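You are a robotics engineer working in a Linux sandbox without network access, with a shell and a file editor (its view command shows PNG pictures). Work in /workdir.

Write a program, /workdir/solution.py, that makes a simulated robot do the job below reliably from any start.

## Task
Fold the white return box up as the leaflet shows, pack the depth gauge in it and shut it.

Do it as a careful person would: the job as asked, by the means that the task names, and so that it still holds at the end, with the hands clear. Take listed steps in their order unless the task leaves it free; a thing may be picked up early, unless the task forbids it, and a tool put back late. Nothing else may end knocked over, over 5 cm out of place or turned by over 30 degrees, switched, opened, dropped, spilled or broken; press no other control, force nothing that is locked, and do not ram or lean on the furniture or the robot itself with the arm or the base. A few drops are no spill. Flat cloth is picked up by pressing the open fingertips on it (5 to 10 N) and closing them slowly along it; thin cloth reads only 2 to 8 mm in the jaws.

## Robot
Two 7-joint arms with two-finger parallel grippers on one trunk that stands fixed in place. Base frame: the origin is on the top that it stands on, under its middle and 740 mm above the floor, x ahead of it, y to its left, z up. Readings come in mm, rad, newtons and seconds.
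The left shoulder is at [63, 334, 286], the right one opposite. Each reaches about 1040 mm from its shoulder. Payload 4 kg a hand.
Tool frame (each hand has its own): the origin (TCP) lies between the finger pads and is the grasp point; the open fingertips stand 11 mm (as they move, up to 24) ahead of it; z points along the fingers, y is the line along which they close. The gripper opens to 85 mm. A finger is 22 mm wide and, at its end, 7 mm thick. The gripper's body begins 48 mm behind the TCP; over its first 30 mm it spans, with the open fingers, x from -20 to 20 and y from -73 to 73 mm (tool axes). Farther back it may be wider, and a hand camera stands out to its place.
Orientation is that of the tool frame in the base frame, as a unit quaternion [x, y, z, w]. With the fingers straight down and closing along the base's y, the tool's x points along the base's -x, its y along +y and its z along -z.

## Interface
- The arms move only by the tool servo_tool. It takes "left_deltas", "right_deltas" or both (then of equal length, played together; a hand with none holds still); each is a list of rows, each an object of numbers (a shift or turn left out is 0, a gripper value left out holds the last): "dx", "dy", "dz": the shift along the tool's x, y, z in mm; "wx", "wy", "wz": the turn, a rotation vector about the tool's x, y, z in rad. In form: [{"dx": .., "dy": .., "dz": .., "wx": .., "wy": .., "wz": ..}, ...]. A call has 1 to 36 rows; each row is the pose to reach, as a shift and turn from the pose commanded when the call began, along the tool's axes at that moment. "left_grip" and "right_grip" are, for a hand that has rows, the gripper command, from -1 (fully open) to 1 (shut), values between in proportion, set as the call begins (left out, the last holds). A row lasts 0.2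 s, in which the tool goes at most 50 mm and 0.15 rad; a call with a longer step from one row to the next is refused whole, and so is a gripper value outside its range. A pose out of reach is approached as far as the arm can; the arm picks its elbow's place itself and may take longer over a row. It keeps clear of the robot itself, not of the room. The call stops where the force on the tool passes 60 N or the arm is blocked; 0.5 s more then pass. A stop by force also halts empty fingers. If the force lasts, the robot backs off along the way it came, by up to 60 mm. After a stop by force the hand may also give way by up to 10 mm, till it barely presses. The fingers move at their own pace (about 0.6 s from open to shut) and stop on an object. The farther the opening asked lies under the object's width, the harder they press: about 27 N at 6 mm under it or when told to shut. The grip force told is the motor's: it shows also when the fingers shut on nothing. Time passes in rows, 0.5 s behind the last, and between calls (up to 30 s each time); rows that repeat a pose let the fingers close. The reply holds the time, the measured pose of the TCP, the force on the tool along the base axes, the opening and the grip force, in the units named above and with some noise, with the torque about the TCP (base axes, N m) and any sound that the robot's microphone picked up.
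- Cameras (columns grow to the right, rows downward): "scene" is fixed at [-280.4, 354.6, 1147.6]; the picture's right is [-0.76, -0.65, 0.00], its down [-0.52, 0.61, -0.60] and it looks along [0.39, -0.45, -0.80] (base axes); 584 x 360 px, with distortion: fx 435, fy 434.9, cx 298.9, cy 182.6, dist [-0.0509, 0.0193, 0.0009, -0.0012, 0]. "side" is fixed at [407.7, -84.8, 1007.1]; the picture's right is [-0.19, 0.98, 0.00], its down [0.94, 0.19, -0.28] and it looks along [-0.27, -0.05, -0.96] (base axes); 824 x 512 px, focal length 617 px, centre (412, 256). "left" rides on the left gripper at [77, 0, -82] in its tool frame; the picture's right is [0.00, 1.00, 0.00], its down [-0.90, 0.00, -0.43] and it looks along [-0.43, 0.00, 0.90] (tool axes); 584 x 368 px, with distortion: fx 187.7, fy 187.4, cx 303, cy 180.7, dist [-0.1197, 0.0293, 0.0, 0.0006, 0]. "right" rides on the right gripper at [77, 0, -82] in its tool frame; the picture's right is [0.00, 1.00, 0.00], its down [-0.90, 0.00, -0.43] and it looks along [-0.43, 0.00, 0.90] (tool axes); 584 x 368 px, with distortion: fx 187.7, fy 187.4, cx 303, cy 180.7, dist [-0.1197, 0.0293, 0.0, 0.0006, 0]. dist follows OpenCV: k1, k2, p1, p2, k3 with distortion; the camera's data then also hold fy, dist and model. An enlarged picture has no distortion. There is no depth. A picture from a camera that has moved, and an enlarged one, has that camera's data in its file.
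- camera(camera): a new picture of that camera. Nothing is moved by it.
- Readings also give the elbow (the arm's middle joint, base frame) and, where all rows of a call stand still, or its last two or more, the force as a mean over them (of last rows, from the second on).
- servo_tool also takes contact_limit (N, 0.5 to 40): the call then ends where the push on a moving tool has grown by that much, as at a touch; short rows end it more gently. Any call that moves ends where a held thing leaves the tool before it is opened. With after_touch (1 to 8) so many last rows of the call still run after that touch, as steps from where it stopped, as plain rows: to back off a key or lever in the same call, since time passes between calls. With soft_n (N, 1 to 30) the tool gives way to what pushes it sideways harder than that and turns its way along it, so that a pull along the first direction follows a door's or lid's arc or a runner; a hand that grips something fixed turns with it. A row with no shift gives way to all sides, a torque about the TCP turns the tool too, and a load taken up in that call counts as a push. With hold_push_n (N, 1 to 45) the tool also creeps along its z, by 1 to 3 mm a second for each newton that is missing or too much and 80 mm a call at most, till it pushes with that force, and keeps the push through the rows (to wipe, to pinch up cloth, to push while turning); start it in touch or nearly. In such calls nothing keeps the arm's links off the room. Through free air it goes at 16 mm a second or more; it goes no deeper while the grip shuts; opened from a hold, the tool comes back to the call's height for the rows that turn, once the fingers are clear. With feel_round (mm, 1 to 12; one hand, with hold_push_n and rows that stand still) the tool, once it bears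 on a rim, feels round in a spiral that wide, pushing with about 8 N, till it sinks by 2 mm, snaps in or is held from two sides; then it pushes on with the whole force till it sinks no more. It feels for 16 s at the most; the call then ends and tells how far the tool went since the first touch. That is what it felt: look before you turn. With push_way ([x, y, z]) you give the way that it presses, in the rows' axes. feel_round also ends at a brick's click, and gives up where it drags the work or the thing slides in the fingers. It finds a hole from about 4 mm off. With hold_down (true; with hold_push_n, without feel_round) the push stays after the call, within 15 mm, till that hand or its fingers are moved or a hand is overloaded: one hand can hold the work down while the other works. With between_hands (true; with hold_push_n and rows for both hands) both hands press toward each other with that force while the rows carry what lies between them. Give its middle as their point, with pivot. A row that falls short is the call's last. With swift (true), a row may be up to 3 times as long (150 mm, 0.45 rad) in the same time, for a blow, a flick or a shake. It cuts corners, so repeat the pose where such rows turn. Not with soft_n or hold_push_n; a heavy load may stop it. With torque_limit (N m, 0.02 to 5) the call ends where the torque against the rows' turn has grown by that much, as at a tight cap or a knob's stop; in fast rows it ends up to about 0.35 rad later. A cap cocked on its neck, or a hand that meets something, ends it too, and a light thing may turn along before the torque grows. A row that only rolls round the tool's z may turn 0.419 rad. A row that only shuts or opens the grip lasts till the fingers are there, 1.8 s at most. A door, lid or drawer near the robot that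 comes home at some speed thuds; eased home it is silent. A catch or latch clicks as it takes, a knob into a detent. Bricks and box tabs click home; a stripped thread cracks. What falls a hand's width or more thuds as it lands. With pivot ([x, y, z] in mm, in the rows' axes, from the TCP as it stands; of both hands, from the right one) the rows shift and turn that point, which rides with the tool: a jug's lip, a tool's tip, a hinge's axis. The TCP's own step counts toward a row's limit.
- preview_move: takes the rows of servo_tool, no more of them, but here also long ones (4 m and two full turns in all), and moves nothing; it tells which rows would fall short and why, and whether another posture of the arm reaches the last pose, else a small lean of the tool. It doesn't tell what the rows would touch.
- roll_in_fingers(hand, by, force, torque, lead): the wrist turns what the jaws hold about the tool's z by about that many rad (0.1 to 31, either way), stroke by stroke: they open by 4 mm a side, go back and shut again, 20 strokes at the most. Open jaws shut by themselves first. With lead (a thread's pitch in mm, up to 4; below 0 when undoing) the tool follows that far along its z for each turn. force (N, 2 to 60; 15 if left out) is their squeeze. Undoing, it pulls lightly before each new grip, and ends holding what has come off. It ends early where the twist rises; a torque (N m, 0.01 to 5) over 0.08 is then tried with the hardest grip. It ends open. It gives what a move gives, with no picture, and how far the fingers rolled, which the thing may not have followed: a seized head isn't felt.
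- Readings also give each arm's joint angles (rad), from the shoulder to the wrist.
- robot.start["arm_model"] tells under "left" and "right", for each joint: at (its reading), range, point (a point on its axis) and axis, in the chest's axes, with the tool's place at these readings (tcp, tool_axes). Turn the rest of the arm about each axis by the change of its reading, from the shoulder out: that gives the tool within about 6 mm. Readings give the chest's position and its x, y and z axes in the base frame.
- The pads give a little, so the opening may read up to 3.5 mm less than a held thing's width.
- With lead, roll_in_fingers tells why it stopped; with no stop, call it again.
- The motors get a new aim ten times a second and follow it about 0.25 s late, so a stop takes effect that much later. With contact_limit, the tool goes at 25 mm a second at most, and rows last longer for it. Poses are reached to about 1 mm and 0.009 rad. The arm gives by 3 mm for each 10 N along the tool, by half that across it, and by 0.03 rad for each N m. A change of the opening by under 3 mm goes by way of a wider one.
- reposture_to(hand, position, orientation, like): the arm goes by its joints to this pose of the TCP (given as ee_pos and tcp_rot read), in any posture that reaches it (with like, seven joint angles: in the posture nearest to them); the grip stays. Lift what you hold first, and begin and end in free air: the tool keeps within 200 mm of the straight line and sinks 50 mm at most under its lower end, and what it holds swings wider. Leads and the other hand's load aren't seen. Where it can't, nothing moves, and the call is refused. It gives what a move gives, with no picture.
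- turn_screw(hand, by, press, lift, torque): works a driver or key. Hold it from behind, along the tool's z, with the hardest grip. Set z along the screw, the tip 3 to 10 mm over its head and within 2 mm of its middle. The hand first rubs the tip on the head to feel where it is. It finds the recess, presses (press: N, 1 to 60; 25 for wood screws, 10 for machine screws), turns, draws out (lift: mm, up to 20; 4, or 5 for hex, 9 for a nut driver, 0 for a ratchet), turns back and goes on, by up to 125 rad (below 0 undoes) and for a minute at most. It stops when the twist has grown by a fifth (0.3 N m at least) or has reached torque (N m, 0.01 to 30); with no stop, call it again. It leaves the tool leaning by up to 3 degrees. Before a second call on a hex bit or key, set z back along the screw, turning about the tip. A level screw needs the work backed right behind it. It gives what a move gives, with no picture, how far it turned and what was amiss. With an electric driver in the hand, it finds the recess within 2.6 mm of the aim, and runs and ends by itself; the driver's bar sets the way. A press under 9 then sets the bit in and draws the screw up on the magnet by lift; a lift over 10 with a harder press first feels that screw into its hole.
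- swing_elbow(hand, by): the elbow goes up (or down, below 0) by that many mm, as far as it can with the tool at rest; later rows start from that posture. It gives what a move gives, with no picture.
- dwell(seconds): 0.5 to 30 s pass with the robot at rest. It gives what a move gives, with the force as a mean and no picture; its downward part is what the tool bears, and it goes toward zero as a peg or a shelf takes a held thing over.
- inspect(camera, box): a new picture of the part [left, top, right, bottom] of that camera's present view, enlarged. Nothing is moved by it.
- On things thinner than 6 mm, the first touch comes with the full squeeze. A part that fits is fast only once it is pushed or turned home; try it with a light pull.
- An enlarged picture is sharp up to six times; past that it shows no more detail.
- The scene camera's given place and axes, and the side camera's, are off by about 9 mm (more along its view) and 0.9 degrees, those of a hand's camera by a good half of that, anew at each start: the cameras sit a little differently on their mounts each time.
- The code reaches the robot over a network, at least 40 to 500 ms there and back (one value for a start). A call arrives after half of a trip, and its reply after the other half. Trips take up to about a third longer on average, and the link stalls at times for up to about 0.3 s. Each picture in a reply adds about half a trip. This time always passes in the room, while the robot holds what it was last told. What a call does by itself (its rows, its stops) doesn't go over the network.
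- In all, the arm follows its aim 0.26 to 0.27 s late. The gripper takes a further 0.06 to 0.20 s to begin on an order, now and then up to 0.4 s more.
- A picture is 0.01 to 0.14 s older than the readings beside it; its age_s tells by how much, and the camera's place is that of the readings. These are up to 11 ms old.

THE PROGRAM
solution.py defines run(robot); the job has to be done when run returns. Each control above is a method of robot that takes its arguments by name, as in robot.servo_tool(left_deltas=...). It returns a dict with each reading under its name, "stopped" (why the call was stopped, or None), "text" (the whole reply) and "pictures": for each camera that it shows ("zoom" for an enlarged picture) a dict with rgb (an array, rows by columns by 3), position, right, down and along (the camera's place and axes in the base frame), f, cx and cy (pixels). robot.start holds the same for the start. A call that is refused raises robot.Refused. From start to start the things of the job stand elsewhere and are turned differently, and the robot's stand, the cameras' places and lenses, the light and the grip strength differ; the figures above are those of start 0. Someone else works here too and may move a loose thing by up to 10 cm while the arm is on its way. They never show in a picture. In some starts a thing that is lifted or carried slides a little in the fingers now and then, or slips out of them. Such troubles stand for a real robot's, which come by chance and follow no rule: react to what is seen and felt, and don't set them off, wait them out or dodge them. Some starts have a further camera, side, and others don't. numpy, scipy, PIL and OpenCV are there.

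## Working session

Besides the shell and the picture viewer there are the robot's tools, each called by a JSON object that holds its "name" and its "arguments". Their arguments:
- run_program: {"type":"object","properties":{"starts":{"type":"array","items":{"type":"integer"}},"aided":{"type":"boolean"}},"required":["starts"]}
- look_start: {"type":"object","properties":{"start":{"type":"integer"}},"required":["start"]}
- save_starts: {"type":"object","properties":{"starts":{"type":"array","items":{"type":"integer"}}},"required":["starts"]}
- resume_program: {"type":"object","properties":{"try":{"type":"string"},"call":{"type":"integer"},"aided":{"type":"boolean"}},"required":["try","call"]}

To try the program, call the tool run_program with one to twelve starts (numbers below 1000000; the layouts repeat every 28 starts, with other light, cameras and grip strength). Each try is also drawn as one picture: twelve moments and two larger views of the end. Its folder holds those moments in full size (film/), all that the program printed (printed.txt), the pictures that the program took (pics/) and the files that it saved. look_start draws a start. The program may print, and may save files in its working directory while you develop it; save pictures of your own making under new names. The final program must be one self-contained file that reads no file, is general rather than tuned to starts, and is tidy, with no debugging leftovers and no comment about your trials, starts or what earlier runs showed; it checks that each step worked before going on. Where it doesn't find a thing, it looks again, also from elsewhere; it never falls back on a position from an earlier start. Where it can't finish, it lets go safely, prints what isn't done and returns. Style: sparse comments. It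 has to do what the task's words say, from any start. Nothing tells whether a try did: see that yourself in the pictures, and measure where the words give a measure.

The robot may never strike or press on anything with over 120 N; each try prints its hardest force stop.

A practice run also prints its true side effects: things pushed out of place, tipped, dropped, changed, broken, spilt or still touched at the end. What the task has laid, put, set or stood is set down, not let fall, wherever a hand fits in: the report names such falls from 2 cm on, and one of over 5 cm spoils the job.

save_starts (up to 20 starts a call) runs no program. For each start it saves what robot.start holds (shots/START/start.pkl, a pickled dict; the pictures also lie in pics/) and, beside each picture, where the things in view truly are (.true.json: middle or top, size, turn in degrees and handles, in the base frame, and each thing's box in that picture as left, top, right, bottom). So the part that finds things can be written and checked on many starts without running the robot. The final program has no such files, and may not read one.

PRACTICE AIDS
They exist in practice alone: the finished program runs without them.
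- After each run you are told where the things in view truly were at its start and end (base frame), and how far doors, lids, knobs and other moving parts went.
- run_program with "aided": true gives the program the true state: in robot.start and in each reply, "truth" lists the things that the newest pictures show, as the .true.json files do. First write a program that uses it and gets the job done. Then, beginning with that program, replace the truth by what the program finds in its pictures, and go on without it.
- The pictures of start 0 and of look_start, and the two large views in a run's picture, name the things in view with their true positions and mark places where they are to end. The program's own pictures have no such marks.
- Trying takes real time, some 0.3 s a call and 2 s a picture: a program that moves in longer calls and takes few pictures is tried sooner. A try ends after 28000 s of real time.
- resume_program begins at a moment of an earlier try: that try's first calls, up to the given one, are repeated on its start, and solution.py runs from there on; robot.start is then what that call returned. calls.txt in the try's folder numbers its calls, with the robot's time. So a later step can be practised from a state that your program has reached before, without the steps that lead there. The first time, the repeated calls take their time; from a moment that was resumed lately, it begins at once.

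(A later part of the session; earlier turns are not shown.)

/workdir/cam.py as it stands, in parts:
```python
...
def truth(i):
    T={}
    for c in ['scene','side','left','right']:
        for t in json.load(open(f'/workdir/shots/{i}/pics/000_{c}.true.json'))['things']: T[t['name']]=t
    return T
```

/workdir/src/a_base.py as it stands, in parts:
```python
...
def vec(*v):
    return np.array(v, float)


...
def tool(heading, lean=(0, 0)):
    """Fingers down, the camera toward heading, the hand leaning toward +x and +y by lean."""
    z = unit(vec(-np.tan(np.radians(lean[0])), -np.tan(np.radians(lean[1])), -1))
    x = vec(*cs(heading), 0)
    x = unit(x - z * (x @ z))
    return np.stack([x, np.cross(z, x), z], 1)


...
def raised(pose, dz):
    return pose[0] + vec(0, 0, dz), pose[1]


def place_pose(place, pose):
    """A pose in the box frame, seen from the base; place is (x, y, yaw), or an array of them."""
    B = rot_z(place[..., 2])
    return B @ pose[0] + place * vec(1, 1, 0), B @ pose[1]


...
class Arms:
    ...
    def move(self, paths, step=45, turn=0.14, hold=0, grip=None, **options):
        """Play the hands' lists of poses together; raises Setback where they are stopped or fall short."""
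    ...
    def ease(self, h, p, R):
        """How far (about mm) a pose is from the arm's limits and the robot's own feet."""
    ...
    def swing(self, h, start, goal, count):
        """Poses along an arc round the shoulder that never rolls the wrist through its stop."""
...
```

```bash
cd /workdir; cat dev/lib0.py; for f in e7 e10 e11; do echo "#### $f"; cat dev/$f.py; done
```

```text
import numpy as np, cv2, time
from scipy.spatial.transform import Rotation as Rot
np.set_printoptions(precision=1, suppress=True, linewidth=200)
A = lambda *v: np.array(v, float)
def rv(v): return Rot.from_rotvec(v).as_matrix()
def rlog(R): return Rot.from_matrix(R).as_rotvec()
def rz(d): return rv(A(0, 0, np.radians(d)))
def rx(d): return rv(A(np.radians(d), 0, 0))
def ry(d): return rv(A(0, np.radians(d), 0))
def unit(v): return np.asarray(v, float) / np.linalg.norm(v)
def frame(z, x):
    z = unit(z); x = unit(np.asarray(x, float) - z * np.dot(x, z))
    return np.stack([x, np.cross(z, x), z], 1)
def gripv(mm): return float(np.clip(1 - mm / 42.5, -1, 1))
class Stop(Exception): pass
def run(robot):
    try: main(robot)
    except Stop: print('STOP')
class Bot:
    def __init__(s, robot):
        s.r = robot; s.last = robot.start; s.cmd = {}; s.truth = {}; s.shown = {}; s.n = 0; s.cams = {k: v for k, v in robot.start.get('pictures', {}).items() if k in ('scene', 'side')}
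        s.take(robot.start)
        for h in ('left', 'right'): s.sync(h)
    def take(s, r):
        if 'left_ee_pos' in r: s.last = r
        t = r.get('truth')
        if t:
            s.nt = getattr(s, 'nt', 0) + 1
            for x in (t['things'] if isinstance(t, dict) else t): s.truth[x['name'].replace('white return box', '').strip()] = dict(x, n=s.nt)
        return r
    def pose(s, h): return np.array(s.last[h + '_ee_pos']), Rot.from_quat(s.last[h + '_tcp_rot']).as_matrix()
    def sync(s, h): s.cmd[h] = s.pose(h)
    def F(s, h): return np.array(s.last.get(h + '_mean force', s.last[h + '_contact_force']))
    def go(s, left=None, right=None, step=40, rstep=0.14, grip=None, hold=0, tag='', **kw):
        paths = {h: [s.cmd[h]] + (p if isinstance(p, list) else [p]) for h, p in (('left', left), ('right', right)) if p is not None}
        n = max(len(p) for p in paths.values())
        for p in paths.values(): p += [p[-1]] * (n - len(p))
        rows = {h: [] for h in paths}
        for i in range(1, n):
            k = 1
            for p in paths.values():
                k = max(k, int(np.ceil(np.linalg.norm(p[i][0] - p[i-1][0]) / step)), int(np.ceil(np.linalg.norm(rlog(p[i-1][1].T @ p[i][1])) / rstep)))
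            for h, p in paths.items():
                w = rlog(p[i-1][1].T @ p[i][1])
                rows[h] += [(p[i-1][0] + (p[i][0] - p[i-1][0]) * j / k, p[i-1][1] @ rv(w * j / k)) for j in range(1, k + 1)]
        for h in rows: rows[h] += [rows[h][-1]] * hold
        N = len(next(iter(rows.values())))
        for a in range(0, N, 36):
            args = dict(kw)
            for h in rows:
                p0, R0 = s.cmd[h]
                args[h + '_deltas'] = [dict(zip(('dx', 'dy', 'dz', 'wx', 'wy', 'wz'), map(float, np.r_[R0.T @ (p - p0), rlog(R0.T @ R)]))) for p, R in rows[h][a:a + 36]]
                if grip and h in grip: args[h + '_grip'] = gripv(grip[h])
            r = s.take(s.r.servo_tool(**args))
            for h in rows:
                s.cmd[h] = rows[h][a:a + 36][-1]
                if 'hold_push_n' in kw: s.sync(h)
            if r['stopped']:
                for h in ('left', 'right'): s.sync(h)
                break
        extra = [l for l in r['text'].split('\n') if not l.startswith(('left_', 'right_', 'time', 'chest', 'left joints', 'right joints', 'heard', 'stops so'))]
        if extra: print('TEXT', extra)
        if tag not in ('transit', 'up', '') or r['stopped'] or 'reach' in r['text'] or r.get('heard'): print('%-7s t=%.1f' % (tag, r['time']), *['| %s err%s %.1fd F%s o%.1f' % (h[0], s.pose(h)[0] - rows[h][-1][0], np.degrees(np.linalg.norm(rlog(s.pose(h)[1].T @ rows[h][-1][1]))), s.F(h), r[h + '_opening']) for h in rows], (r['stopped'] or '')[:60], r.get('heard', '') or '')
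        if 'out of reach' in r['text']: raise Stop
        return r
    def zoom(s, cam, P, size, name):
        if cam not in s.cams: s.cams[cam] = s.take(s.r.camera(camera=cam))['pictures'][cam]
        c = s.cams[cam]
        d = np.asarray(P) - c['position']; z = d @ c['along']
        u, v, w = c['f'] * (d @ c['right']) / z + c['cx'], c['f'] * (d @ c['down']) / z + c['cy'], c['f'] * size / z / 2
        H, W = c['rgb'].shape[:2]
        r = s.take(s.r.inspect(camera=cam, box=[int(max(0, u - w)), int(max(0, v - w * .62)), int(min(W, u + w)), int(min(H, v + w * .62))]))
        s.n += 1
        cv2.imwrite('z%02d_%s.png' % (s.n, name), r['pictures']['zoom']['rgb'][..., ::-1])
        return r
    def angles(s):
        print('   ', ' '.join('%s%s=%.0f' % (''.join(w[0] for w in k.split()) if k not in ('lid', 'lid flap') else k, '' if v['n'] == s.nt else '?', v['now']) for k, v in sorted(s.truth.items()) if 'now' in v and abs(v['now'] - s.shown.get(k, 0)) > 1.5 and not s.shown.update({k: v['now']})), s.truth['']['centre'], s.truth['']['yaw'], s.truth['']['tilt'])
    def box(s):
        T = s.truth['']; C = A(*T['centre'][:2], 0); B = rz(T['yaw'])
        return (lambda *p: C + B @ A(*p)), B
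    def look(s, cam='scene'):
        s.take(s.r.camera(camera=cam)); s.angles()
def tip(P, R, off=(0, 0, 24)): return np.asarray(P, float) - R @ A(*off), R
def cs(d): return np.cos(np.radians(d)), np.sin(np.radians(d))
class Job:
    def __init__(s, b, C, yaw):
        s.b = b; s.set(C, yaw)
    def set(s, C, yaw): s.C = A(C[0], C[1], 0); s.B = rz(yaw)
    def W(s, *p): return s.C + s.B @ A(*p)
    def R(s, cam, lean=(0, 0)):
        return s.B @ frame(A(-np.tan(np.radians(lean[0])), -np.tan(np.radians(lean[1])), -1), A(cam[0], cam[1], 0))
    def T(s, p, R): return tip(s.W(*p), R)
    def tipof(s, h):
        p, R = s.b.pose(h); return s.B.T @ (p + R @ A(0, 0, 24) - s.C)
    def see(s, cam='scene', p=(0, 0, 20), size=400, name='b'):
        s.b.zoom(cam, s.W(*p), size, name); s.b.angles()
        s.set(s.b.truth['']['centre'], s.b.truth['']['yaw'])
    def go(s, h, path, **kw): return s.b.go(**{h: path}, **kw)
    def transit(s, h, pose, z=110, **kw):
        p0, R0 = s.b.cmd[h]; p1, R1 = pose
        hi = lambda p: A(p[0], p[1], max(p[2], z))
        lim = s.b.last.get(h + " joints allow a turn about the tool's z of") or s.lim.get(h, [6, -6]) if hasattr(s, 'lim') else s.b.last.get(h + " joints allow a turn about the tool's z of", [6, -6])
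        x = R0.T @ R1[:, 0]; roll = np.arctan2(x[1], x[0])
        if roll > lim[0]: roll -= 2 * np.pi
        elif roll < lim[1]: roll += 2 * np.pi
        Re = R1 @ rv(A(0, 0, -roll)); w = rlog(R0.T @ Re)
        path = [(hi(p0), R0)] + [(hi(p0) + (hi(p1) - hi(p0)) * t, R0 @ rv(w * t) @ rv(A(0, 0, roll * t))) for t in (.25, .5, .75, 1)] + [pose]
        r = s.go(h, path, hold=2, tag='transit', **kw)
        s.b.sync(h)
        return r
    def Fb(s, h): return s.B.T @ s.b.F(h)
    def hold(s, h, p, R, n=25):
        s.transit(h, s.T((p[0], p[1], 12), R), grip={h: 0})
        q = A(p[0], p[1], -3)
        s.go(h, s.T(q, R), step=4, hold=2)
        for k in range(1):
            q += 0.35 * (s.Fb(h) - A(0, 0, n))
            s.go(h, s.T(q, R), step=4, hold=2, tag='press')
    def lift(s, h, H, d, L, R, n=16, upto=55, first=28):
        P = lambda r, z: s.T((H[0] + d[0] * (r + 11), H[1] + d[1] * (r + 11), z), R)
        fo = lambda: s.Fb(h)[:2] @ A(*d)
        s.transit(h, P(L + 6, 6), grip={h: 0})
        for attempt in range(3):
            r = L - 5
            s.go(h, [P(L + 6, -0.3), P(L + 3, -0.3), P(r, -0.3)], step=3, hold=2)
            for k in range(3):
                if fo() > n - 2: break
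                r -= (n - fo()) * 0.5
                s.go(h, P(r, -0.3), step=3, hold=2)
            e = (s.tipof(h)[:2] - H) @ A(*d) - 11
            print('   edge %.1f r %.1f z %.1f' % (e, r, s.tipof(h)[2]), s.Fb(h), end=' ')
            arc = lambda t: P(r - L * (1 - cs(t)[0]), L * cs(t)[1])
            s.go(h, [arc(t) for t in np.linspace(0, first, 8)], hold=3)
            print(s.Fb(h), end=' '); ok = fo() > 4
            s.go(h, [P(L + 6, L * cs(first)[1] - 3), P(L + 6, 0.5)], step=8)
            if ok: break
            n += 3
        t0 = 11
        arc = lambda t: P(L * cs(t)[0] - 5, 0.5 + L * (cs(t)[1] - cs(t0)[1]))
        s.go(h, [P(L + 1, 0.5)] + [arc(t) for t in np.linspace(t0, upto, 9)], step=4, hold=2)
        print(s.Fb(h))
        return P
    def fold(s, P, t, L, rise=0, m=None):
        c, n = cs(t); m = m or L * cs(11)[1]; k = min(1, (t - 45) / 45)
        if t <= 90: return P(L * c - 5 + 5 * k, 0.5 + L * n - m + rise * k)
        return P((L - m) * c + 1.5 * n - 1.5, 0.5 + rise + (L - m) * n - 1.5 * c)
    def carry(s, h, C, yaw, cam=1, X=0):
        R = s.R((cam, 0))
        s.transit(h, s.T((X, -58, 60), R), grip={h: 36})
        s.go(h, s.T((X, -58, 14), R), hold=1)
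        s.go(h, s.T((X, -58, 14), R), hold=3, grip={h: 0})
        C0 = s.C[:2].copy(); y0 = np.degrees(np.arctan2(s.B[1, 0], s.B[0, 0])); path = []; yaw = y0 + (yaw - y0 + 180) % 360 - 180
        for t in np.linspace(0, 1, 12)[1:]:
            s.set(C0 + (A(*C) - C0) * t, y0 + (yaw - y0) * t); path.append(s.T((X, -58, 14), s.R((cam, 0))))
        s.go(h, path, step=20, rstep=.1, hold=2, tag='carry')
    def letgo(s, h):
        p, R = s.b.cmd[h]
        s.go(h, (p, R), hold=2, grip={h: 36}); s.go(h, (p + A(0, 0, 70), R))
    def ear(s, h, sx, sy, R, top=152, r=32, z=7):
        def P(psi, z=z, off=14.3):
            c, n = cs(psi)
            return s.T((sx * (82 - r * n + off * c), sy * (58.2 + r * c + off * n), z), R)
        s.transit(h, P(-50, off=17), z=90)
        s.go(h, [P(t) for t in np.linspace(-40, top, 14)], hold=8)
        s.go(h, [P(t) for t in np.linspace(top - 15, 55, 6)] + [P(55, 60)])
def reach(w): return 24.1 - 55 * (1 - np.sqrt(1 - ((w / 2 - 5) / 57.15) ** 2))
#### e7
def run(robot):
    b = Bot(robot); j = Job(b, (295, -17), 89)
    b.go(left=(b.cmd['left'][0] + A(0, 0, 60), b.cmd['left'][1]), right=b.cmd['right'], hold=4, grip={'left': 0}); b.sync('left'); b.sync('right')
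    for sx, h, g in ((-1, 'right', 'left'), (1, 'left', 'right')):
        R = j.R((sx, 0))
        j.transit(h, j.T((sx * 150, 0, 90), R))
        j.hold(g, (-sx * 45, 0), j.R((-sx, 0), (-sx * 20, 0)), 32)
        P = j.lift(h, A(sx * 81.5, 0), (sx, 0), 39, R)
        push = lambda t, r=30: P(r * cs(t)[0] + 1.5 * cs(t)[1], 1.5 + r * cs(t)[1] - 1.5 * cs(t)[0])
        see = lambda: j.see('side')
        j.go(h, [push(t) for t in range(70, 161, 10)], step=6, hold=2, tag='push')
        b.take(robot.dwell(seconds=4))
        j.go(h, [push(t) for t in range(150, 69, -20)], hold=1)
        j.ear(h, sx, -1, R); j.ear(h, sx, 1, R); see()
    h = 'left'; R = j.R((0, -1))
    j.transit(h, j.T((0, -170, 90), R))
    j.hold('right', (0, 42), j.R((0, 1), (0, 15)), 32)
    def see(): j.see('scene', (0, -50, 20), 330)
    see()
    P = j.lift(h, A(0, -100.5), (0, -1), 42.5, R, n=13)
    see()
    push = lambda t, r=32: P(r * cs(t)[0] + 1.5 * cs(t)[1], 1.5 + r * cs(t)[1] - 1.5 * cs(t)[0])
    j.go(h, [push(t) for t in range(70, 131, 10)], step=6, hold=2, tag='push'); see()
    j.go(h, [push(t) for t in range(140, 151, 10)], step=6, hold=2, tag='push'); see()
    b.take(robot.dwell(seconds=3))
    j.go(h, [push(t) for t in range(140, 49, -15)], hold=2); see()
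    P = j.lift(h, A(0, -61.5), (0, -1), 40.5, R)
    see()
    j.go(h, [push(t, 30) for t in range(70, 96, 5)], step=6, hold=2, tag='push'); see()
    b.take(robot.dwell(seconds=3))
    j.go(h, [push(t, 30) for t in range(85, 29, -15)], hold=2); see()
#### e10
def run(robot):
    b = Bot(robot); j = Job(b, (293, -16), 88.6)
    h = 'left'; R = j.R((0, -1))
    def see(): j.see('scene', (0, -50, 20), 260)
    P = lambda r, z: j.T((0, -61.5 - r - 11, z), R)
    j.go(h, [P(80, 30), P(60, -30), P(30, -30)] + [P(33 * cs(t)[0] if t < 30 else 41 * cs(t)[0] - 1, 33 * cs(t)[1] - 2) for t in range(-20, 91, 10)], hold=2, tag='wall'); see()
    b.take(robot.dwell(seconds=3))
    j.go(h, [P(40, 30), P(60, 60)], hold=1); see()
    def D(y, z, w, a):
        R = j.R((1, 0), (0, -a)); c, n = cs(a)
        return tip(j.W(0, y + c * w / 2, z + n * w / 2), R, (0, 0, reach(w)))
    j.transit(h, D(-100, 25, 85, 30), grip={h: 85}, z=130)
    j.go(h, [D(-85, 28, 85, 30), D(-63, 36, 85, 30)], step=6, hold=2, tag='wall'); see()
    j.go(h, [D(-63, 36, 85, 35)], hold=1)
    for w in (68, 51, 34): j.go(h, D(-63, 36, w, 35), grip={h: w}, hold=1)
    see()
    j.go(h, D(-63, 36, 34, 15), rstep=.06, hold=2, tag='a15'); see()
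    j.go(h, D(-63, 32, 34, 0), rstep=.06, hold=2, tag='a0'); see()
    for z in (22, 12, 6): j.go(h, D(-63, z, 34, 0), step=3, hold=2, tag='z%d' % z); see()
    for w in (26, 18, 10, 0):
        j.go(h, D(-63, 6, max(w, 10), 0), grip={h: w}, hold=3, tag='sq%d' % w); print(b.last['left_finger_force'], end=''); see()
#### e11
def run(robot):
    b = Bot(robot); j = Job(b, (295, -14), 89)
    h = 'left'
    def see(): j.see('scene', (0, -50, 20), 220)
    base = set(robot.start)
    def say(): print(b.last['left_finger_force'], {k: v for k, v in b.last.items() if k not in base and 'mean' not in k}, end='')
    def D(y, z, w, a):
        R = j.R((1, 0), (0, -a)); c, n = cs(a)
        return tip(j.W(0, y + c * w / 2, z + n * w / 2), R, (0, 0, reach(w)))
    print(robot.start['time'], robot.start['left_opening'])
    for w in (26, 18, 10):
        j.go(h, D(-63, 6, max(w, 10), 0), grip={h: w}, hold=3, tag='sq%d' % w); say(); see()
    j.go(h, D(-63, 6, 30, 0), grip={h: 36}, hold=3, tag='open'); say(); see()
    j.go(h, D(-63, 6, 10, 0), grip={h: 0}, hold=8, tag='shut'); say(); see()
    print(b.last['text'][-500:])
    j.go(h, D(-63, -1, 10, 0), hold=3, tag='down'); say(); see()
    j.go(h, D(-68, 6, 20, 0), hold=3, grip={h: 36}, tag='open'); say(); see()
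    j.go(h, D(-68, 80, 20, 0), hold=3, tag='open'); say(); see()
```

```bash
cd /workdir; for f in e15 e18 e22 e23 e25 d1; do echo "#### $f"; cat dev/$f.py; done; for f in t1.py dv.py pics.py mont.py cam.py; do echo "#### $f"; cat $f; done
```

```text
#### e15
def run(robot):
    b = Bot(robot); j = Job(b, (296, -14), 89)
    b.go(right=(b.cmd['right'][0] + A(0, -40, 90), b.cmd['right'][1]), left=b.cmd['left'], hold=4); b.sync('left'); b.sync('right')
    def see(p=(0, 90, 30), c='side', z=420): j.see(c, p, z)
    j.transit('right', j.T((-130, 60, 100), j.R((-1, 0))))
    j.carry('left', (345, 0), 90); j.letgo('left'); see()
    for sx, h, g in ((-1, 'right', 'left'), (1, 'left', 'right')):
        R = j.R((sx, 0))
        j.transit(h, j.T((sx * 140, 140, 90), R))
        j.hold(g, (-sx * 42, 150), j.R((-sx, 0), (-sx * 15, 0)), 32)
        L = 30.5
        P = j.lift(h, A(sx * 77.2, 150), (sx, 0), L, R, upto=45)
        j.go(h, [j.fold(P, t, L) for t in range(50, 121, 10)], step=6, hold=2)
        b.take(robot.dwell(seconds=1))
        j.go(h, [j.fold(P, t, L) for t in range(110, 49, -20)], hold=1); see()
    j.transit('right', j.T((-130, 60, 100), j.R((-1, 0))))
    j.carry('left', (272, 90), 180, cam=-1); j.letgo('left'); see()
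    h, g = 'right', 'left'; R = j.R((0, 1))
    j.transit(h, j.T((0, 275, 90), R))
    j.hold(g, (0, 128), j.R((0, -1), (0, -20)), 32)
    L = 31
    P = j.lift(h, A(0, 213.7), (0, 1), L, R, upto=45)
    j.go(h, [j.fold(P, t, L) for t in range(50, 131, 10)], step=6, hold=2)
    b.take(robot.dwell(seconds=1))
    j.go(h, [j.fold(P, t, L) for t in range(110, 49, -20)], hold=1); see()
    j.hold(g, (0, -15), j.R((0, -1), (-15, -20)), 25)
    def Wg(t, lift=0):
        c, n = cs(t); y, z = 150 - 61.5, 12 - 1.5 + lift
        return j.T((-78, 61.5 + y * c - z * n, 1.5 + y * n + z * c), j.R((0, 1), (0, 35 - t)))
    j.transit(h, Wg(0, 35), grip={h: 40}); j.go(h, Wg(0), hold=1); j.go(h, Wg(0), hold=3, grip={h: 0}, tag='grip')
    j.go(h, [Wg(t) for t in range(5, 61, 5)], hold=2, tag='w60'); see()
    b.take(robot.dwell(seconds=3))
    j.go(h, [Wg(t) for t in range(55, 29, -5)], hold=1); j.go(h, Wg(30), hold=2, grip={h: 40}); j.go(h, Wg(30, 50), hold=1); see()
    Rg = j.R((0, -1), (-20, -33))
    j.transit(g, j.T((0, -66, 60), Rg))
    j.go(g, j.T((0, -66, 35), Rg), step=5, hold=2, tag='hold')
    P = lambda t, m=25, d=0: j.T((0, 61.5 + 153.7 * cs(t)[0] + 11 + d, 1.5 + 153.7 * cs(t)[1] - m), R)
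    j.transit(h, P(28, d=15), z=190, grip={h: 0})
    j.go(h, [P(t) for t in range(28, 91, 4)], step=10, hold=2, tag='up'); see()
    Q = lambda t, rho, bw=90: j.T((0, 61.5 + 39.5 * cs(bw)[0] - rho * cs(t)[1] + 1.5 * cs(t)[0] + 11, 1.5 + 39.5 * cs(bw)[1] + rho * cs(t)[0] + 1.5 * cs(t)[1]), R)
    for ts in ((10, 20), (30, 40), (50, 58)):
        j.go(h, [Q(t, 84) for t in ts], step=6, hold=2, tag='lid%d' % ts[-1]); see((0, 0, 50), z=300)
        if j.Fb(h)[2] > 10: return
#### e18
def run(robot):
    b = Bot(robot); j = Job(b, (275, 92), 180)
    def see(p=(0, 10, 50), c='side', z=330): j.see(c, p, z)
    h, g = 'right', 'left'; R = j.R((0, 1))
    j.go(h, (b.cmd[h][0] + A(0, -110, 0), b.cmd[h][1]), step=12, grip={h: 0}); j.go(h, (b.cmd[h][0] + A(0, -60, 30), b.cmd[h][1]))
    j.go(g, (b.cmd[g][0] + A(0, 20, 70), b.cmd[g][1]), hold=2); b.sync(g); b.sync(h); see()
    j.transit(g, (A(250, 560, 250), frame(A(0, 0, -1), A(0, 1, 0))), z=200)
    G = A(244, 254, 0); Rg = rz(22) @ frame(A(0, 0, -1), A(1, 0, 0))
    j.transit(h, (G + A(0, 0, 70), Rg), grip={h: 80}, z=190)
    j.go(h, (G + A(0, 0, 22), Rg), hold=1)
    j.go(h, (G + A(0, 0, 22), Rg), hold=4, grip={h: 44}, tag='grip'); print(b.last['right_finger_force'])
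    j.go(h, (G + A(0, 0, 80), Rg), hold=1, tag='lift')
    b.take(robot.dwell(seconds=5)); print('weight', np.round(b.F(h), 2).tolist())
    Rp = j.R((-1, 0))
    j.transit(h, (j.W(0, 0, 90), Rp)); j.go(h, (j.W(0, 0, 25.5), Rp), step=10, hold=2, tag='down')
    j.go(h, (j.W(0, 0, 25.5), Rp), hold=3, grip={h: 66}); j.go(h, (j.W(0, -10, 110), Rp), hold=1)
    b.take(robot.dwell(seconds=5)); print('empty', np.round(b.F(h), 2).tolist()); see()
    j.transit(h, (j.W(-35, 200, 190), R), z=190, grip={h: 85})
    def Lp(X, s, d, bw, t):
        c, n = cs(bw + t)
        return A(X, 61.5 + 39.5 * cs(bw)[0] + s * c - d * n, 1.5 + 39.5 * cs(bw)[1] + s * n + d * c)
    def V(bw, t, dep, s=80, off=0):
        lo = Lp(-77.2, s, dep - 1.5 - off, bw, t); up = Lp(-77.2 + np.sqrt(85 ** 2 - dep ** 2), s, -1.5 - off, bw, t)
        y = unit(up - lo); z = unit(A(0, 0, -1) + y * y[2]); x = np.cross(y, z)
        if x[1] < 0: x, y = -x, -y
        Rr = j.B @ np.stack([x, y, z], 1)
        return tip(j.W(*(lo + up) / 2), Rr, (-11, 0, reach(85)))
    Rg = j.R((0, -1), (-20, -33))
    j.transit(g, (A(380, 300, 200), Rg), z=200); j.transit(g, j.T((0, -66, 60), Rg), grip={g: 0})
    j.go(g, j.T((0, -66, 36), Rg), step=5, hold=2, tag='hold')
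    P = lambda t, m=25, d=0: tip(j.W(-35, 61.5 + 153.7 * cs(t)[0] + d, 1.5 + 153.7 * cs(t)[1] - m), R, (-11, 0, reach(85)))
    j.transit(h, P(40, d=15), z=190, grip={h: 85})
    j.go(h, [P(t) for t in range(40, 91, 5)], step=10, hold=2, tag='up'); see()
    j.go(h, [V(88, t, 0) for t in (15, 25, 37)], step=6, hold=2, tag='lid37'); see()
    j.go(g, j.T((0, -75, 70), Rg), hold=1); see()
    Rw = j.R((1, 0), (15, 0))
    Wp = lambda bw, t, X=77.2: tip(j.W(*Lp(X, 80, 19, bw, t)), Rw, (-11, 0, 24))
    j.go(g, [j.T((20, -75, 160), j.R((1, -1), (-10, -10))), j.T((110, 0, 140), j.R((1, 0))), Wp(88, 37, 125)], hold=1, tag='round'); b.sync(g)
    if np.linalg.norm(j.C[:2] - (274, 93)) > 15: return
    b.go(left=Wp(88, 37), right=V(88, 37, 21), step=6, hold=2, tag='tuck'); see()
    for ts in ((42, 48), (54, 60), (66, 70)):
        b.go(left=[Wp(88, t) for t in ts], right=[V(88, t, 21) for t in ts], step=4, hold=2, tag='lid%d' % ts[-1]); see()
        if j.Fb(h)[2] > 10: return
    b.go(left=Wp(88, 70, 110), right=V(88, 70, 0), step=6, hold=2, tag='untuck'); see()
    j.go(g, [j.T((110, -20, 110), j.R((1, 0))), j.T((50, -70, 130), j.R((1, -1), (-10, -15))), j.T((0, -90, 53), Rg)], hold=1, tag='round'); b.sync(g)
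    j.go(g, j.T((0, -56, 53), Rg), step=4, hold=2, tag='tuck'); see()
    j.go(h, [V(88, t, 0) for t in (75, 80)], step=4, hold=2, tag='lid80'); see()
    if j.Fb(h)[2] > 14: return
    j.go(g, j.T((0, -90, 56), Rg), step=5, hold=2, tag='away'); see()
    for t in (86, 92, 96):
        j.go(h, V(90, t, -6), step=4, hold=3, tag='lid%d' % t); see()
    for t in (90, 80, 60):
        j.go(h, V(90, t, -6), step=4, hold=3); b.take(robot.dwell(seconds=5)); print(t, np.round(b.F(h), 2).tolist(), end=''); see()
    b.take(robot.dwell(seconds=20)); see()
#### e22
def main(robot):
    b = Bot(robot); j = Job(b, (274, 94.5), 180.5)
    def see(p=(0, 10, 50), c='side', z=280):
        b.zoom(c, j.W(*p), z, 'b'); b.angles()
    h, g = 'right', 'left'
    def Lp(X, s, d, bw, t):
        c, n = cs(bw + t)
        return A(X, 61.5 + 39.5 * cs(bw)[0] + s * c - d * n, 1.5 + 39.5 * cs(bw)[1] + s * n + d * c)
    def V(bw, t, dep, s=80, off=0, X=77.2):
        lo = Lp(X, s, dep - 1.5 - off, bw, t); up = Lp(X - np.sqrt(85 ** 2 - dep ** 2), s, -1.5 - off, bw, t)
        y = unit(up - lo); z = unit(A(0, 0, -1) + y * y[2]); x = np.cross(y, z)
        if x[1] < 0: x, y = -x, -y
        return tip(j.W(*(lo + up) / 2), j.B @ np.stack([x, y, z], 1), (-11, 0, reach(85)))
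    S = lambda lam, dz=0: tip(j.W(-82, 22, 40.5 + dz), j.R((-1, 0), (-lam, 0)), (-1, 0, 24))
    j.transit(g, S(38, 15), grip={g: 0}, z=150)
    j.go(g, S(38, -9), step=3, hold=2, tag='hold'); see()
    R = j.R((0, 1))
    P = lambda t, m=25, d=0: tip(j.W(40, 61.5 + 153.7 * cs(t)[0] + d, 1.5 + 153.7 * cs(t)[1] - m), R, (-11, 0, reach(85)))
    j.transit(h, P(58, d=10), z=200, grip={h: 85})
    j.go(h, [P(t) for t in range(60, 91, 5)], step=10, hold=2, tag='up'); see()
    j.go(h, V(83, 30, 0, X=100), step=6, hold=2, tag='lid'); see()
    j.go(g, [S(l, -9) for l in (33, 28, 23, 19)], rstep=.05, hold=2, tag='shoe'); see()
    j.go(h, [V(86, 34, 0, X=102), V(86, 34, 27, X=102)], step=5, hold=1, tag='ready'); see()
    j.go(h, V(86, 34, 27, X=76), step=3, hold=2, tag='tuck'); see()
    if np.linalg.norm(A(*b.truth['']['centre'][:2]) - j.C[:2]) > 15: return
    for ts in ((40, 46), (52, 58)):
        j.go(h, [V(88, t, 27, X=76) for t in ts], step=4, hold=2, tag='lid%d' % ts[-1]); see()
        if j.Fb(h)[2] > 12: return
    j.go(h, V(88, 58, 27, X=88), step=4, hold=1, tag='out'); see()
    j.go(h, [V(88, 58, -3, X=88), V(88, 64, -3, X=88)], step=4, hold=1, tag='flat'); see()
    j.go(g, [S(19, 5), (S(19, 20)[0] + j.B @ A(-40, 0, 0), S(19)[1])], step=5, hold=1, tag='leave'); see()
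    j.go(h, V(88, 72, -3, X=88), step=4, hold=1, tag='lid72'); see()
    for t in (68, 62, 73):
        j.go(h, V(88, t, -3, X=88), step=3, hold=2); b.take(robot.dwell(seconds=4)); print(t, np.round(b.F(h), 2).tolist(), end=''); see()
#### e23
def main(robot):
    b = Bot(robot); j = Job(b, (269, 101), 177)
    def see(p=(0, -10, 50), c='side', z=280):
        b.zoom(c, j.W(*p), z, 'b'); b.angles()
    h, g = 'right', 'left'
    def Lp(X, s, d, bw, t):
        c, n = cs(bw + t)
        return A(X, 61.5 + 39.5 * cs(bw)[0] + s * c - d * n, 1.5 + 39.5 * cs(bw)[1] + s * n + d * c)
    p0, R0 = b.cmd[h]
    U = lambda t: (p0 + j.B @ (Lp(0, 76, 0, 91, t) - Lp(0, 76, 0, 91, 66.6)), R0)
    Rg = j.R((0, -1), (-20, -33))
    j.go(h, U(69), step=3, hold=1, grip={h: 85})
    j.transit(g, j.T((0, -95, 53), Rg), grip={g: 0}, z=175); see()
    if np.linalg.norm(A(*b.truth[""]["centre"][:2]) - j.C[:2]) > 8: return
    j.go(g, j.T((0, -57, 53), Rg), step=4, hold=2, tag='tuck'); see()
    j.go(h, [U(73), U(77)], step=3, hold=2, tag='lid77'); see()
    if j.Fb(h)[2] > 14: return
    j.go(g, j.T((0, -90, 56), Rg), step=5, hold=2, tag='away'); see()
    for t in (83, 90, 95):
        j.go(h, U(t), step=3, hold=2, tag='lid%d' % t)
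        for k in range(2): b.take(robot.dwell(seconds=2)); print(np.round(b.F(h), 2).tolist(), end='')
        see()
    for t in (92, 88, 84, 78, 70):
        j.go(h, U(t), step=3, hold=2, tag='lid%d' % t); see()
        for k in range(2): b.take(robot.dwell(seconds=3)); print(np.round(b.F(h), 2).tolist(), end='')
        see()
    b.take(robot.dwell(seconds=20)); see()
#### e25
import pickle, re
def main(robot):
    b = Bot(robot)
    def rows(h, path):
        p0, R0 = b.cmd[h]
        return [dict(zip(('dx', 'dy', 'dz', 'wx', 'wy', 'wz'), map(float, np.r_[R0.T @ (p - p0), rlog(R0.T @ R)]))) for p, R in path]
    D = frame(A(0, 0, -1), A(1, 0, 0))
    for h, P in (('left', A(400, 300, 300)), ('right', A(250, -750, 300))):
        b.take(robot.reposture_to(hand=h, position=P.tolist(), orientation=Rot.from_matrix(D).as_quat().tolist(), like=[0, .4, 0, 1.5, 0, 1.2, 0])); b.sync(h)
        print(b.last[h + '_joint angles'], b.last['time'])
    rng = np.random.default_rng(1); out = []
    for k in range(420):
        kind = k % 3
        lean = rng.choice([0, 0, 15, 20, 30, 38]); la = rng.uniform(-180, 180); z = rng.choice([0, 0, 40, 100, 200])
        if kind < 2:
            az = rng.uniform(-70, 75); goal = A(0, 0, z); d = A(*cs(az), 0); P0 = goal + d * 400; step = 10
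        else:
            az = rng.uniform(-80, 30); goal = A(60, 330, z); d = A(*cs(az), 0); P0 = goal + d * 430; step = 10
        v = P0 - A(60, 330, 0); a0 = np.degrees(np.arctan2(v[1], v[0])); roll = rng.uniform(-165, 165)
        Rl = rv(np.radians(lean) * A(-cs(la)[1], cs(la)[0], 0))
        R = Rl @ rz(a0 + roll) @ D
        pre = [(P0 + A(0, 0, 150), rz(a0 + roll / 2) @ D), (P0 + A(0, 0, 100), rz(a0 + roll) @ D)]
        path = pre + [tip(P0 - d * step * i, R) for i in range(34)]
        r = robot.preview_move(left_deltas=rows('left', path))
        out.append((path, r['text']))
        if k < 12: print(kind, lean, round(la), z, round(az), round(roll), r['text'][:40], '...', r['text'][r['text'].find('(row'):][:170])
    pickle.dump(out, open('prev.pkl', 'wb'))
#### d1
import time, pickle
def run(robot):
    t0 = time.time(); a = Arms(robot); pics = []
    T = {x['name']: x for x in robot.start['truth']}
    def snap(h, zoom=False):
        r = a.note(robot.inspect(camera=h, box=[92, 0, 514, 230]) if zoom else robot.camera(camera=h))
        pics.append(dict(r['pictures']['zoom' if zoom else h], hand=h, pose=a.pose(h), truth=r.get('truth'), keys=list(r)))
    for z, far in ((315, 900), (380, 480)):
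        ups = {}
        for h in HANDS:
            p, R = a.aim[h]; d = (p - a.shoulder[h])[:2]
            ups[h] = [(vec(*(a.shoulder[h][:2] + d * min(1, far / norm(d))), max(z, p[2])), R)]
        try: a.move(ups)
        except Setback as e: print('rise', e)
    sgn = dict(left=1, right=-1)
    order = sorted(HANDS, key=lambda h: -sgn[h] * a.aim[h][0][1])
    for h in order: a.straighten(h, (vec(450, 240 * sgn[h], 390), tool(0)))
    print('home', a.state['time'], [np.round(a.state[h + '_joint angles'], 1).tolist() for h in HANDS])
    for h in HANDS: snap(h)
    a.move({h: a.swing(h, a.aim[h], (vec(290, 220 * sgn[h], 390), tool(-90 * sgn[h])), 6) for h in HANDS}, hold=2)
    for h in HANDS: snap(h)
    b = T['white return box']; place = vec(*b['centre'][:2], b['yaw'])
    c = place_pose(place, (vec(0, 50, 0), np.eye(3)))[0]
    h = 'left' if c[1] > -120 else 'right'; g = OTHER[h]
    a.move({g: a.swing(g, a.aim[g], (vec(330, 620 * sgn[g], 390), tool(45 * sgn[g])), 6)})
    for k in (0, 180):
        R = tool(b['yaw'] + k); p = c + vec(0, 0, 300 if 'leaflet' in T else 200) - R[:, 0] * 10
        if a.ease(h, p, R) > 0:
            try: a.move({h: a.swing(h, a.aim[h], (p, R), 8)}, hold=2)
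            except Setback as e: print('short', e)
            snap(h)
    pickle.dump(pics, open('survey.pkl', 'wb'))
    print(len(pics), pics[-1]['rgb'].shape, pics[-1]['f'], time.time() - t0, time.time() % 10000)
#### t1.py
exec(open('/workdir/dv.py').read())
for s in [0,2,6,7,8,14,15,16,19,20,22,24]:
    E=Eyes(None); V=views_of(f'048_start{s}',E); T=cam.truth(s)['white return box']; tr=vec(*T['centre'][:2],T['yaw'])
    t=time.time(); p,sc=E.search(V[:4],vec(350,0,0),{},450,np.arange(0,360,5),cell=6); t1=time.time()
    f=E.refine(V,p,{},learn=True); e=f.place-tr; e[2]=wrap(e[2])
    print(s,len(V),'%.2f'%sc,(p-tr).round(),e,'%.2f'%f.share,f.count,f.spread,E.mount['left'],E.mount['right'],'%.1f %.1f'%(t1-t,time.time()-t1))
    if s==24:
        G=ground((0,50),(130,205),1/4,3); G=G@rot_z(f.place[2]).T+vec(*f.place[:2],0)
        im=np.mean([np.dstack([v.plan(v.picture['rgb'][...,c],G) for c in range(3)]) for v in V[4:5]],0).astype('u1').copy()
        for n,(pa,o) in E.card.panels.items(): cv2.polylines(im,[((o+vec(130,155))[:,::-1]*4).round().astype('i4')],True,(255,0,0),1)
        cv2.imwrite('v/a.png',im[...,::-1])
#### dv.py
import sys, time; sys.path.insert(0,'/workdir')
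from pics import *; import cam
for f in sorted(glob.glob('/workdir/src/[a-e]_*.py')): exec(compile(open(f).read(), f, 'exec'))
np.set_printoptions(precision=2, suppress=True, linewidth=200)
def overlay(E, v, place, folds, k=2):
    im = cv2.resize(v.picture['rgb'], None, fx=k, fy=k, interpolation=cv2.INTER_CUBIC)
    pick, uv, n, s, good = E.match_rim(v, E.card.frames(place, folds), 2)
    for p, g, d in zip(uv, good, s): cv2.circle(im, tuple((p * k * 4 - 2).round().astype(int)), 4, (0, 255, 0) if g and abs(d) < 1 else (255, 200, 0) if g else (255, 0, 0), -1, cv2.LINE_AA, 2)
    return im
def views_of(run, E, skip0=True): return [View(p, p['name'], E) for p in runpics(run) if p['name'] in HANDS and not (skip0 and '/000_' in p['file'])]
#### pics.py
import glob, json, cv2, numpy as np, os
def loadpic(f):
    d = json.load(open(f[:-4] + '.json')); d['rgb'] = cv2.imread(f)[..., ::-1].copy(); d['name'] = os.path.basename(f)[4:-4]; d['file'] = f
    return d
def runpics(run): return [loadpic(f) for f in sorted(glob.glob(f'/workdir/runs/{run}/pics/*.png'))]
#### mont.py
import sys,cv2,numpy as np
def mont(files,out,cols,w=None,labels=None):
    ims=[]
    for i,f in enumerate(files):
        im=cv2.imread(f) if isinstance(f,str) else f
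        if w: im=cv2.resize(im,(w,int(im.shape[0]*w/im.shape[1])),interpolation=cv2.INTER_AREA if w<im.shape[1] else cv2.INTER_CUBIC)
        im=im.copy()
        cv2.putText(im,str(labels[i]) if labels else f[-22:],(3,14),0,0.5,(0,255,255),1)
        ims.append(im)
    H=max(i.shape[0] for i in ims);W=max(i.shape[1] for i in ims)
    rows=(len(ims)+cols-1)//cols
    M=np.zeros((rows*H,cols*W,3),np.uint8)
    for i,im in enumerate(ims):
        M[(i//cols)*H:(i//cols)*H+im.shape[0],(i%cols)*W:(i%cols)*W+im.shape[1]]=im
    cv2.imwrite(out,M)
if __name__=='__main__':
    mont(sys.argv[4:],sys.argv[1],int(sys.argv[2]),int(sys.argv[3]) or None)
#### cam.py
import numpy as np,cv2,json,pickle
def project(p,P):
    P=np.asarray(P,float)-np.asarray(p['position'],float)
    z=P@np.asarray(p['along']); 
    zz=np.where(z>1,z,1)
    x=P@np.asarray(p['right'])/zz; y=P@np.asarray(p['down'])/zz
    r2=x*x+y*y
    ok=z>1
    if 'dist' in p:
        k1,k2,p1,p2,k3=p['dist']
        ok&=r2<6
        k=1+k1*r2+k2*r2**2+k3*r2**3
        x,y=x*k+2*p1*x*y+p2*(r2+2*x*x), y*k+p1*(r2+2*y*y)+2*p2*x*y
    return np.stack([p['f']*x+p['cx'],p.get('fy',p['f'])*y+p['cy']],-1),ok
def top(p,x0,x1,y0,y1,s,z=0):
    xs=np.arange(x1,x0,-s); ys=np.arange(y1,y0,-s)
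    X,Y=np.meshgrid(xs,ys,indexing='ij')
    uv,ok=project(p,np.stack([X,Y,X*0+z],-1))
    uv[~ok]=-10
    return cv2.remap(p['rgb'],uv[...,0].astype('f4'),uv[...,1].astype('f4'),cv2.INTER_LINEAR)
def load(i): return pickle.load(open(f'/workdir/shots/{i}/start.pkl','rb'))
def truth(i):
    T={}
    for c in ['scene','side','left','right']:
        for t in json.load(open(f'/workdir/shots/{i}/pics/000_{c}.true.json'))['things']: T[t['name']]=t
    return T
```

```bash
cd /workdir; ls runs | tr '\n' ' '; echo; for r in runs/00[1-7]*; do echo $r: $(ls $r | grep -v -e film -e pics | tr '\n' ' '); done; python3 -c "
import cam,json
T=cam.truth(27)
for k,v in T.items(): print(k, json.dumps({a:b for a,b in v.items() if a not in ('name','box')})[:420])
"
```

```text
003_start6 003_start7 004_start8 005_start27 006_start27 007_start27 008_start27 009_start27 010_start27 011_start27 012_start27 013_start27 014_start27 015_start27 016_start27 017_start27 018_start27 019_start27 020_start27 021_start27 022_start27 023_start27 024_start27 025_start27 026_start27 027_start27 028_start27 029_start27 030_start27 031_start27 032_start27 033_start27 034_start27 035_start27 036_start27 037_start27 038_start27 039_start27 040_start27 041_start27 042_start27 043_start27 044_start27 045_start15 045_start2 046_start1 047_start15 047_start3 047_start6 048_start0 048_start14 048_start15 048_start16 048_start19 048_start2 048_start20 048_start22 048_start24 048_start6 048_start7 048_start8 
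runs/003_start6: blank.png calls.txt leaf.png leaf1.png leaf2.png leaf3.png leaf4.png printed.txt sblank.png sleaf.png solution.py
runs/003_start7: blank.png calls.txt leaf.png leaf1.png leaf2.png leaf3.png leaf4.png printed.txt sblank.png sleaf.png solution.py
runs/004_start8: calls.txt printed.txt solution.py z01_a.png z02_b.png z03_c.png
runs/005_start27: calls.txt printed.txt solution.py z01_a.png z02_b.png
runs/006_start27: calls.txt printed.txt solution.py z01_b.png
runs/007_start27: calls.txt printed.txt solution.py
white return box {"centre": [241.0, -110.0, 2.0], "size": [163.0, 123.0, 3.0], "yaw": 81.0, "tilt": 0, "foot_top_z": [0.0, 3.0]}
depth gauge {"centre": [244.0, 254.0, 10.0], "size": [92.0, 52.0, 19.0], "yaw": 22.0, "tilt": 0, "foot_top_z": [0.0, 19.0]}
white return box inside {"top": [240.0, -110.0, 3.0], "size": [136.0, 86.0], "yaw": 81.0}
white return box inner wall {"centre": [366.0, -131.0, 2.0], "handles": [[377.0, -132.0, 2.0]], "moves": "turns", "axis": [-0.16, -0.99, 0.0], "pivot": [347.0, -127.0, 2.0], "now": -0.0, "shut_open": [90.0, 0.0]}
white return box wall top {"centre": [344.0, -127.0, 2.0], "moves": "turns", "axis": [-0.16, -0.99, 0.0], "pivot": [341.0, -126.0, 2.0], "now": -0.0, "shut_open": [90.0, 0.0]}
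white return box left front ear {"centre": [306.0, -223.0, 2.0], "handles": [[326.0, -218.0, 2.0]], "moves": "turns", "axis": [-0.16, -0.99, 0.0], "pivot": [282.0, -220.0, 2.0], "now": -0.0, "shut_open": [90.0, 0.0]}
white return box front wall {"centre": [321.0, -123.0, 2.0], "moves": "turns", "axis": [-0.16, -0.99, 0.0], "pivot": [302.0, -120.0, 2.0], "now": -0.0, "shut_open": [90.0, 0.0]}
white return box right front ear {"centre": [339.0, -24.0, 2.0], "handles": [[356.0, -31.0, 2.0]], "moves": "turns", "axis": [-0.16, -0.99, 0.0], "pivot": [315.0, -19.0, 2.0], "now": -0.0, "shut_open": [90.0, 0.0]}
white return box left side {"centre": [225.0, -210.0, 2.0], "moves": "turns", "axis": [-0.99, 0.16, 0.0], "pivot": [228.0, -191.0, 2.0], "now": 0.0, "shut_open": [90.0, 0.0]}
white return box right side {"centre": [257.0, -10.0, 2.0], "moves": "turns", "axis": [0.99, -0.16, 0.0], "pivot": [254.0, -30.0, 2.0], "now": 0.0, "shut_open": [90.0, 0.0]}
```

```bash
cd /workdir; cat > dev/d2.py <<'EOF'
def run(robot):
    a = Arms(robot); place = vec(295, -17, 89)
    a.move({'right': [raised(a.aim['right'], 60)], 'left': [raised(a.aim['left'], 60)]})
    a.move({'right': a.swing('right', a.aim['right'], (vec(330, -620, 330), tool(-45)), 6)})
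    for Y in (-60, 150):
        c = place_pose(place, (vec(0, Y, 0), np.eye(3)))[0]
        for hd in (-120, -30, 60):
            R = tool(hd); p = c + vec(0, 0, 170) + R[:, 0] * 40
            if a.ease('left', p, R) < 0: print('skip', Y, hd); continue
            a.move({'left': a.swing('left', a.aim['left'], (p, R), 8)}, hold=3)
            robot.camera(camera='left')
            r = robot.inspect(camera='left', box=[163, 30, 443, 206])
    print([ (t['name'], t['centre'], t['yaw']) for t in r['truth'] if t['name']=='white return box'])
EOF
cat src/a_base.py dev/d2.py > solution.py
```

```text
(no output)
```

{"name": "resume_program", "arguments": {"try": "006_start27", "call": 6, "aided": true}}

```text
start 27: the program ran to its end; ended at 51 s after 20 calls; force stops 0; side effects: none; picture: runs/049_start27/film.png
truly, at the start (base frame, mm): white return box middle [241.0, -110.0, 2.0], turned 81.0 degrees; depth gauge middle [244.0, 254.0, 10.0], turned 22.0 degrees; white return box inside top [240.0, -110.0, 3.0], turned 81.0 degrees; white return box inner wall middle [366.0, -131.0, 2.0], turned to -0.0 degrees (shut 90.0, open 0.0); white return box wall top middle [344.0, -127.0, 2.0], turned to -0.0 degrees (shut 90.0, open 0.0); white return box left front ear middle [306.0, -223.0, 2.0], turned to -0.0 degrees (shut 90.0, open 0.0); white return box front wall middle [321.0, -123.0, 2.0], turned to -0.0 degrees (shut 90.0, open 0.0); white return box right front ear middle [339.0, -24.0, 2.0], turned to -0.0 degrees (shut 90.0, open 0.0); white return box left side middle [225.0, -210.0, 2.0], turned to 0.0 degrees (shut 90.0, open 0.0); white return box right side middle [257.0, -10.0, 2.0], turned to 0.0 degrees (shut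 90.0, open 0.0)
truly, at the end (base frame, mm): white return box middle [296.0, -17.0, 2.0], turned 89.0 degrees; depth gauge middle [244.0, 254.0, 10.0], turned 22.0 degrees; white return box inside top [294.0, -17.0, 3.0], turned 89.0 degrees; white return box lid middle [139.0, -14.0, 2.0], turned to 0.0 degrees (shut 90.0, open 0.0); white return box back wall middle [215.0, -15.0, 2.0], turned to 0.0 degrees (shut 90.0, open 0.0); white return box right lid wing middle [138.0, 77.0, 2.0], turned to 0.1 degrees (shut 90.0, open 0.0); white return box right back ear middle [217.0, 85.0, 2.0], turned to 1.3 degrees (shut 90.0, open 0.0); white return box lid flap middle [67.0, -13.0, 2.0], turned to 0.0 degrees (shut 90.0, open 0.0); white return box left lid wing middle [135.0, -105.0, 2.0], turned to 0.1 degrees (shut 90.0, open 0.0); white return box left back ear middle [214.0, -116.0, 2.0], turned to 0.6 degrees (shut 90.0, open 0.0); white return box right side middle [298.0, 84.0, 2.0], turned to 0.6 degrees (shut 90.0, open 0.0); white return box left side middle [294.0, -118.0, 2.0], turned to 0.5 degrees (shut 90.0, open 0.0); white return box front wall middle [377.0, -18.0, 2.0], turned to 0.0 degrees (shut 90.0, open 0.0); white return box right front ear middle [380.0, 82.0, 2.0], turned to 0.6 degrees (shut 90.0, open 0.0); white return box wall top middle [400.0, -19.0, 2.0], turned to -0.0 degrees (shut 90.0, open 0.0); white return box left front ear middle [377.0, -119.0, 2.0], turned to 0.4 degrees (shut 90.0, open 0.0)
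truly, parts that move: white return box inner wall turns from 90 (shut) to 0 (open) degrees: -0 at the start, -0 to -0 on the way, -0 at the end; white return box wall top turns from 90 (shut) to 0 (open) degrees: -0 at the start, -0 to -0 on the way, -0 at the end; white return box left front ear turns from 90 (shut) to 0 (open) degrees: -0 at the start, -0 to 0.4 on the way, 0.4 at the end; white return box front wall turns from 90 (shut) to 0 (open) degrees: -0 at the start, -0 to -0 on the way, 0 at the end; white return box right front ear turns from 90 (shut) to 0 (open) degrees: -0 at the start, -0 to 0.6 on the way, 0.6 at the end; white return box left side turns from 90 (shut) to 0 (open) degrees: 0 at the start, 0 to 0.5 on the way, 0.5 at the end; white return box right side turns from 90 (shut) to 0 (open) degrees: 0 at the start, 0 to 0.6 on the way, 0.6 at the end; white return box back wall turns from 90 (shut) to 0 (open) degrees: -0 at the start, -0 to 0.1 on the way, 0 at the end
[('white return box', [296.0, -17.0, 2.0], 89.0)]
```

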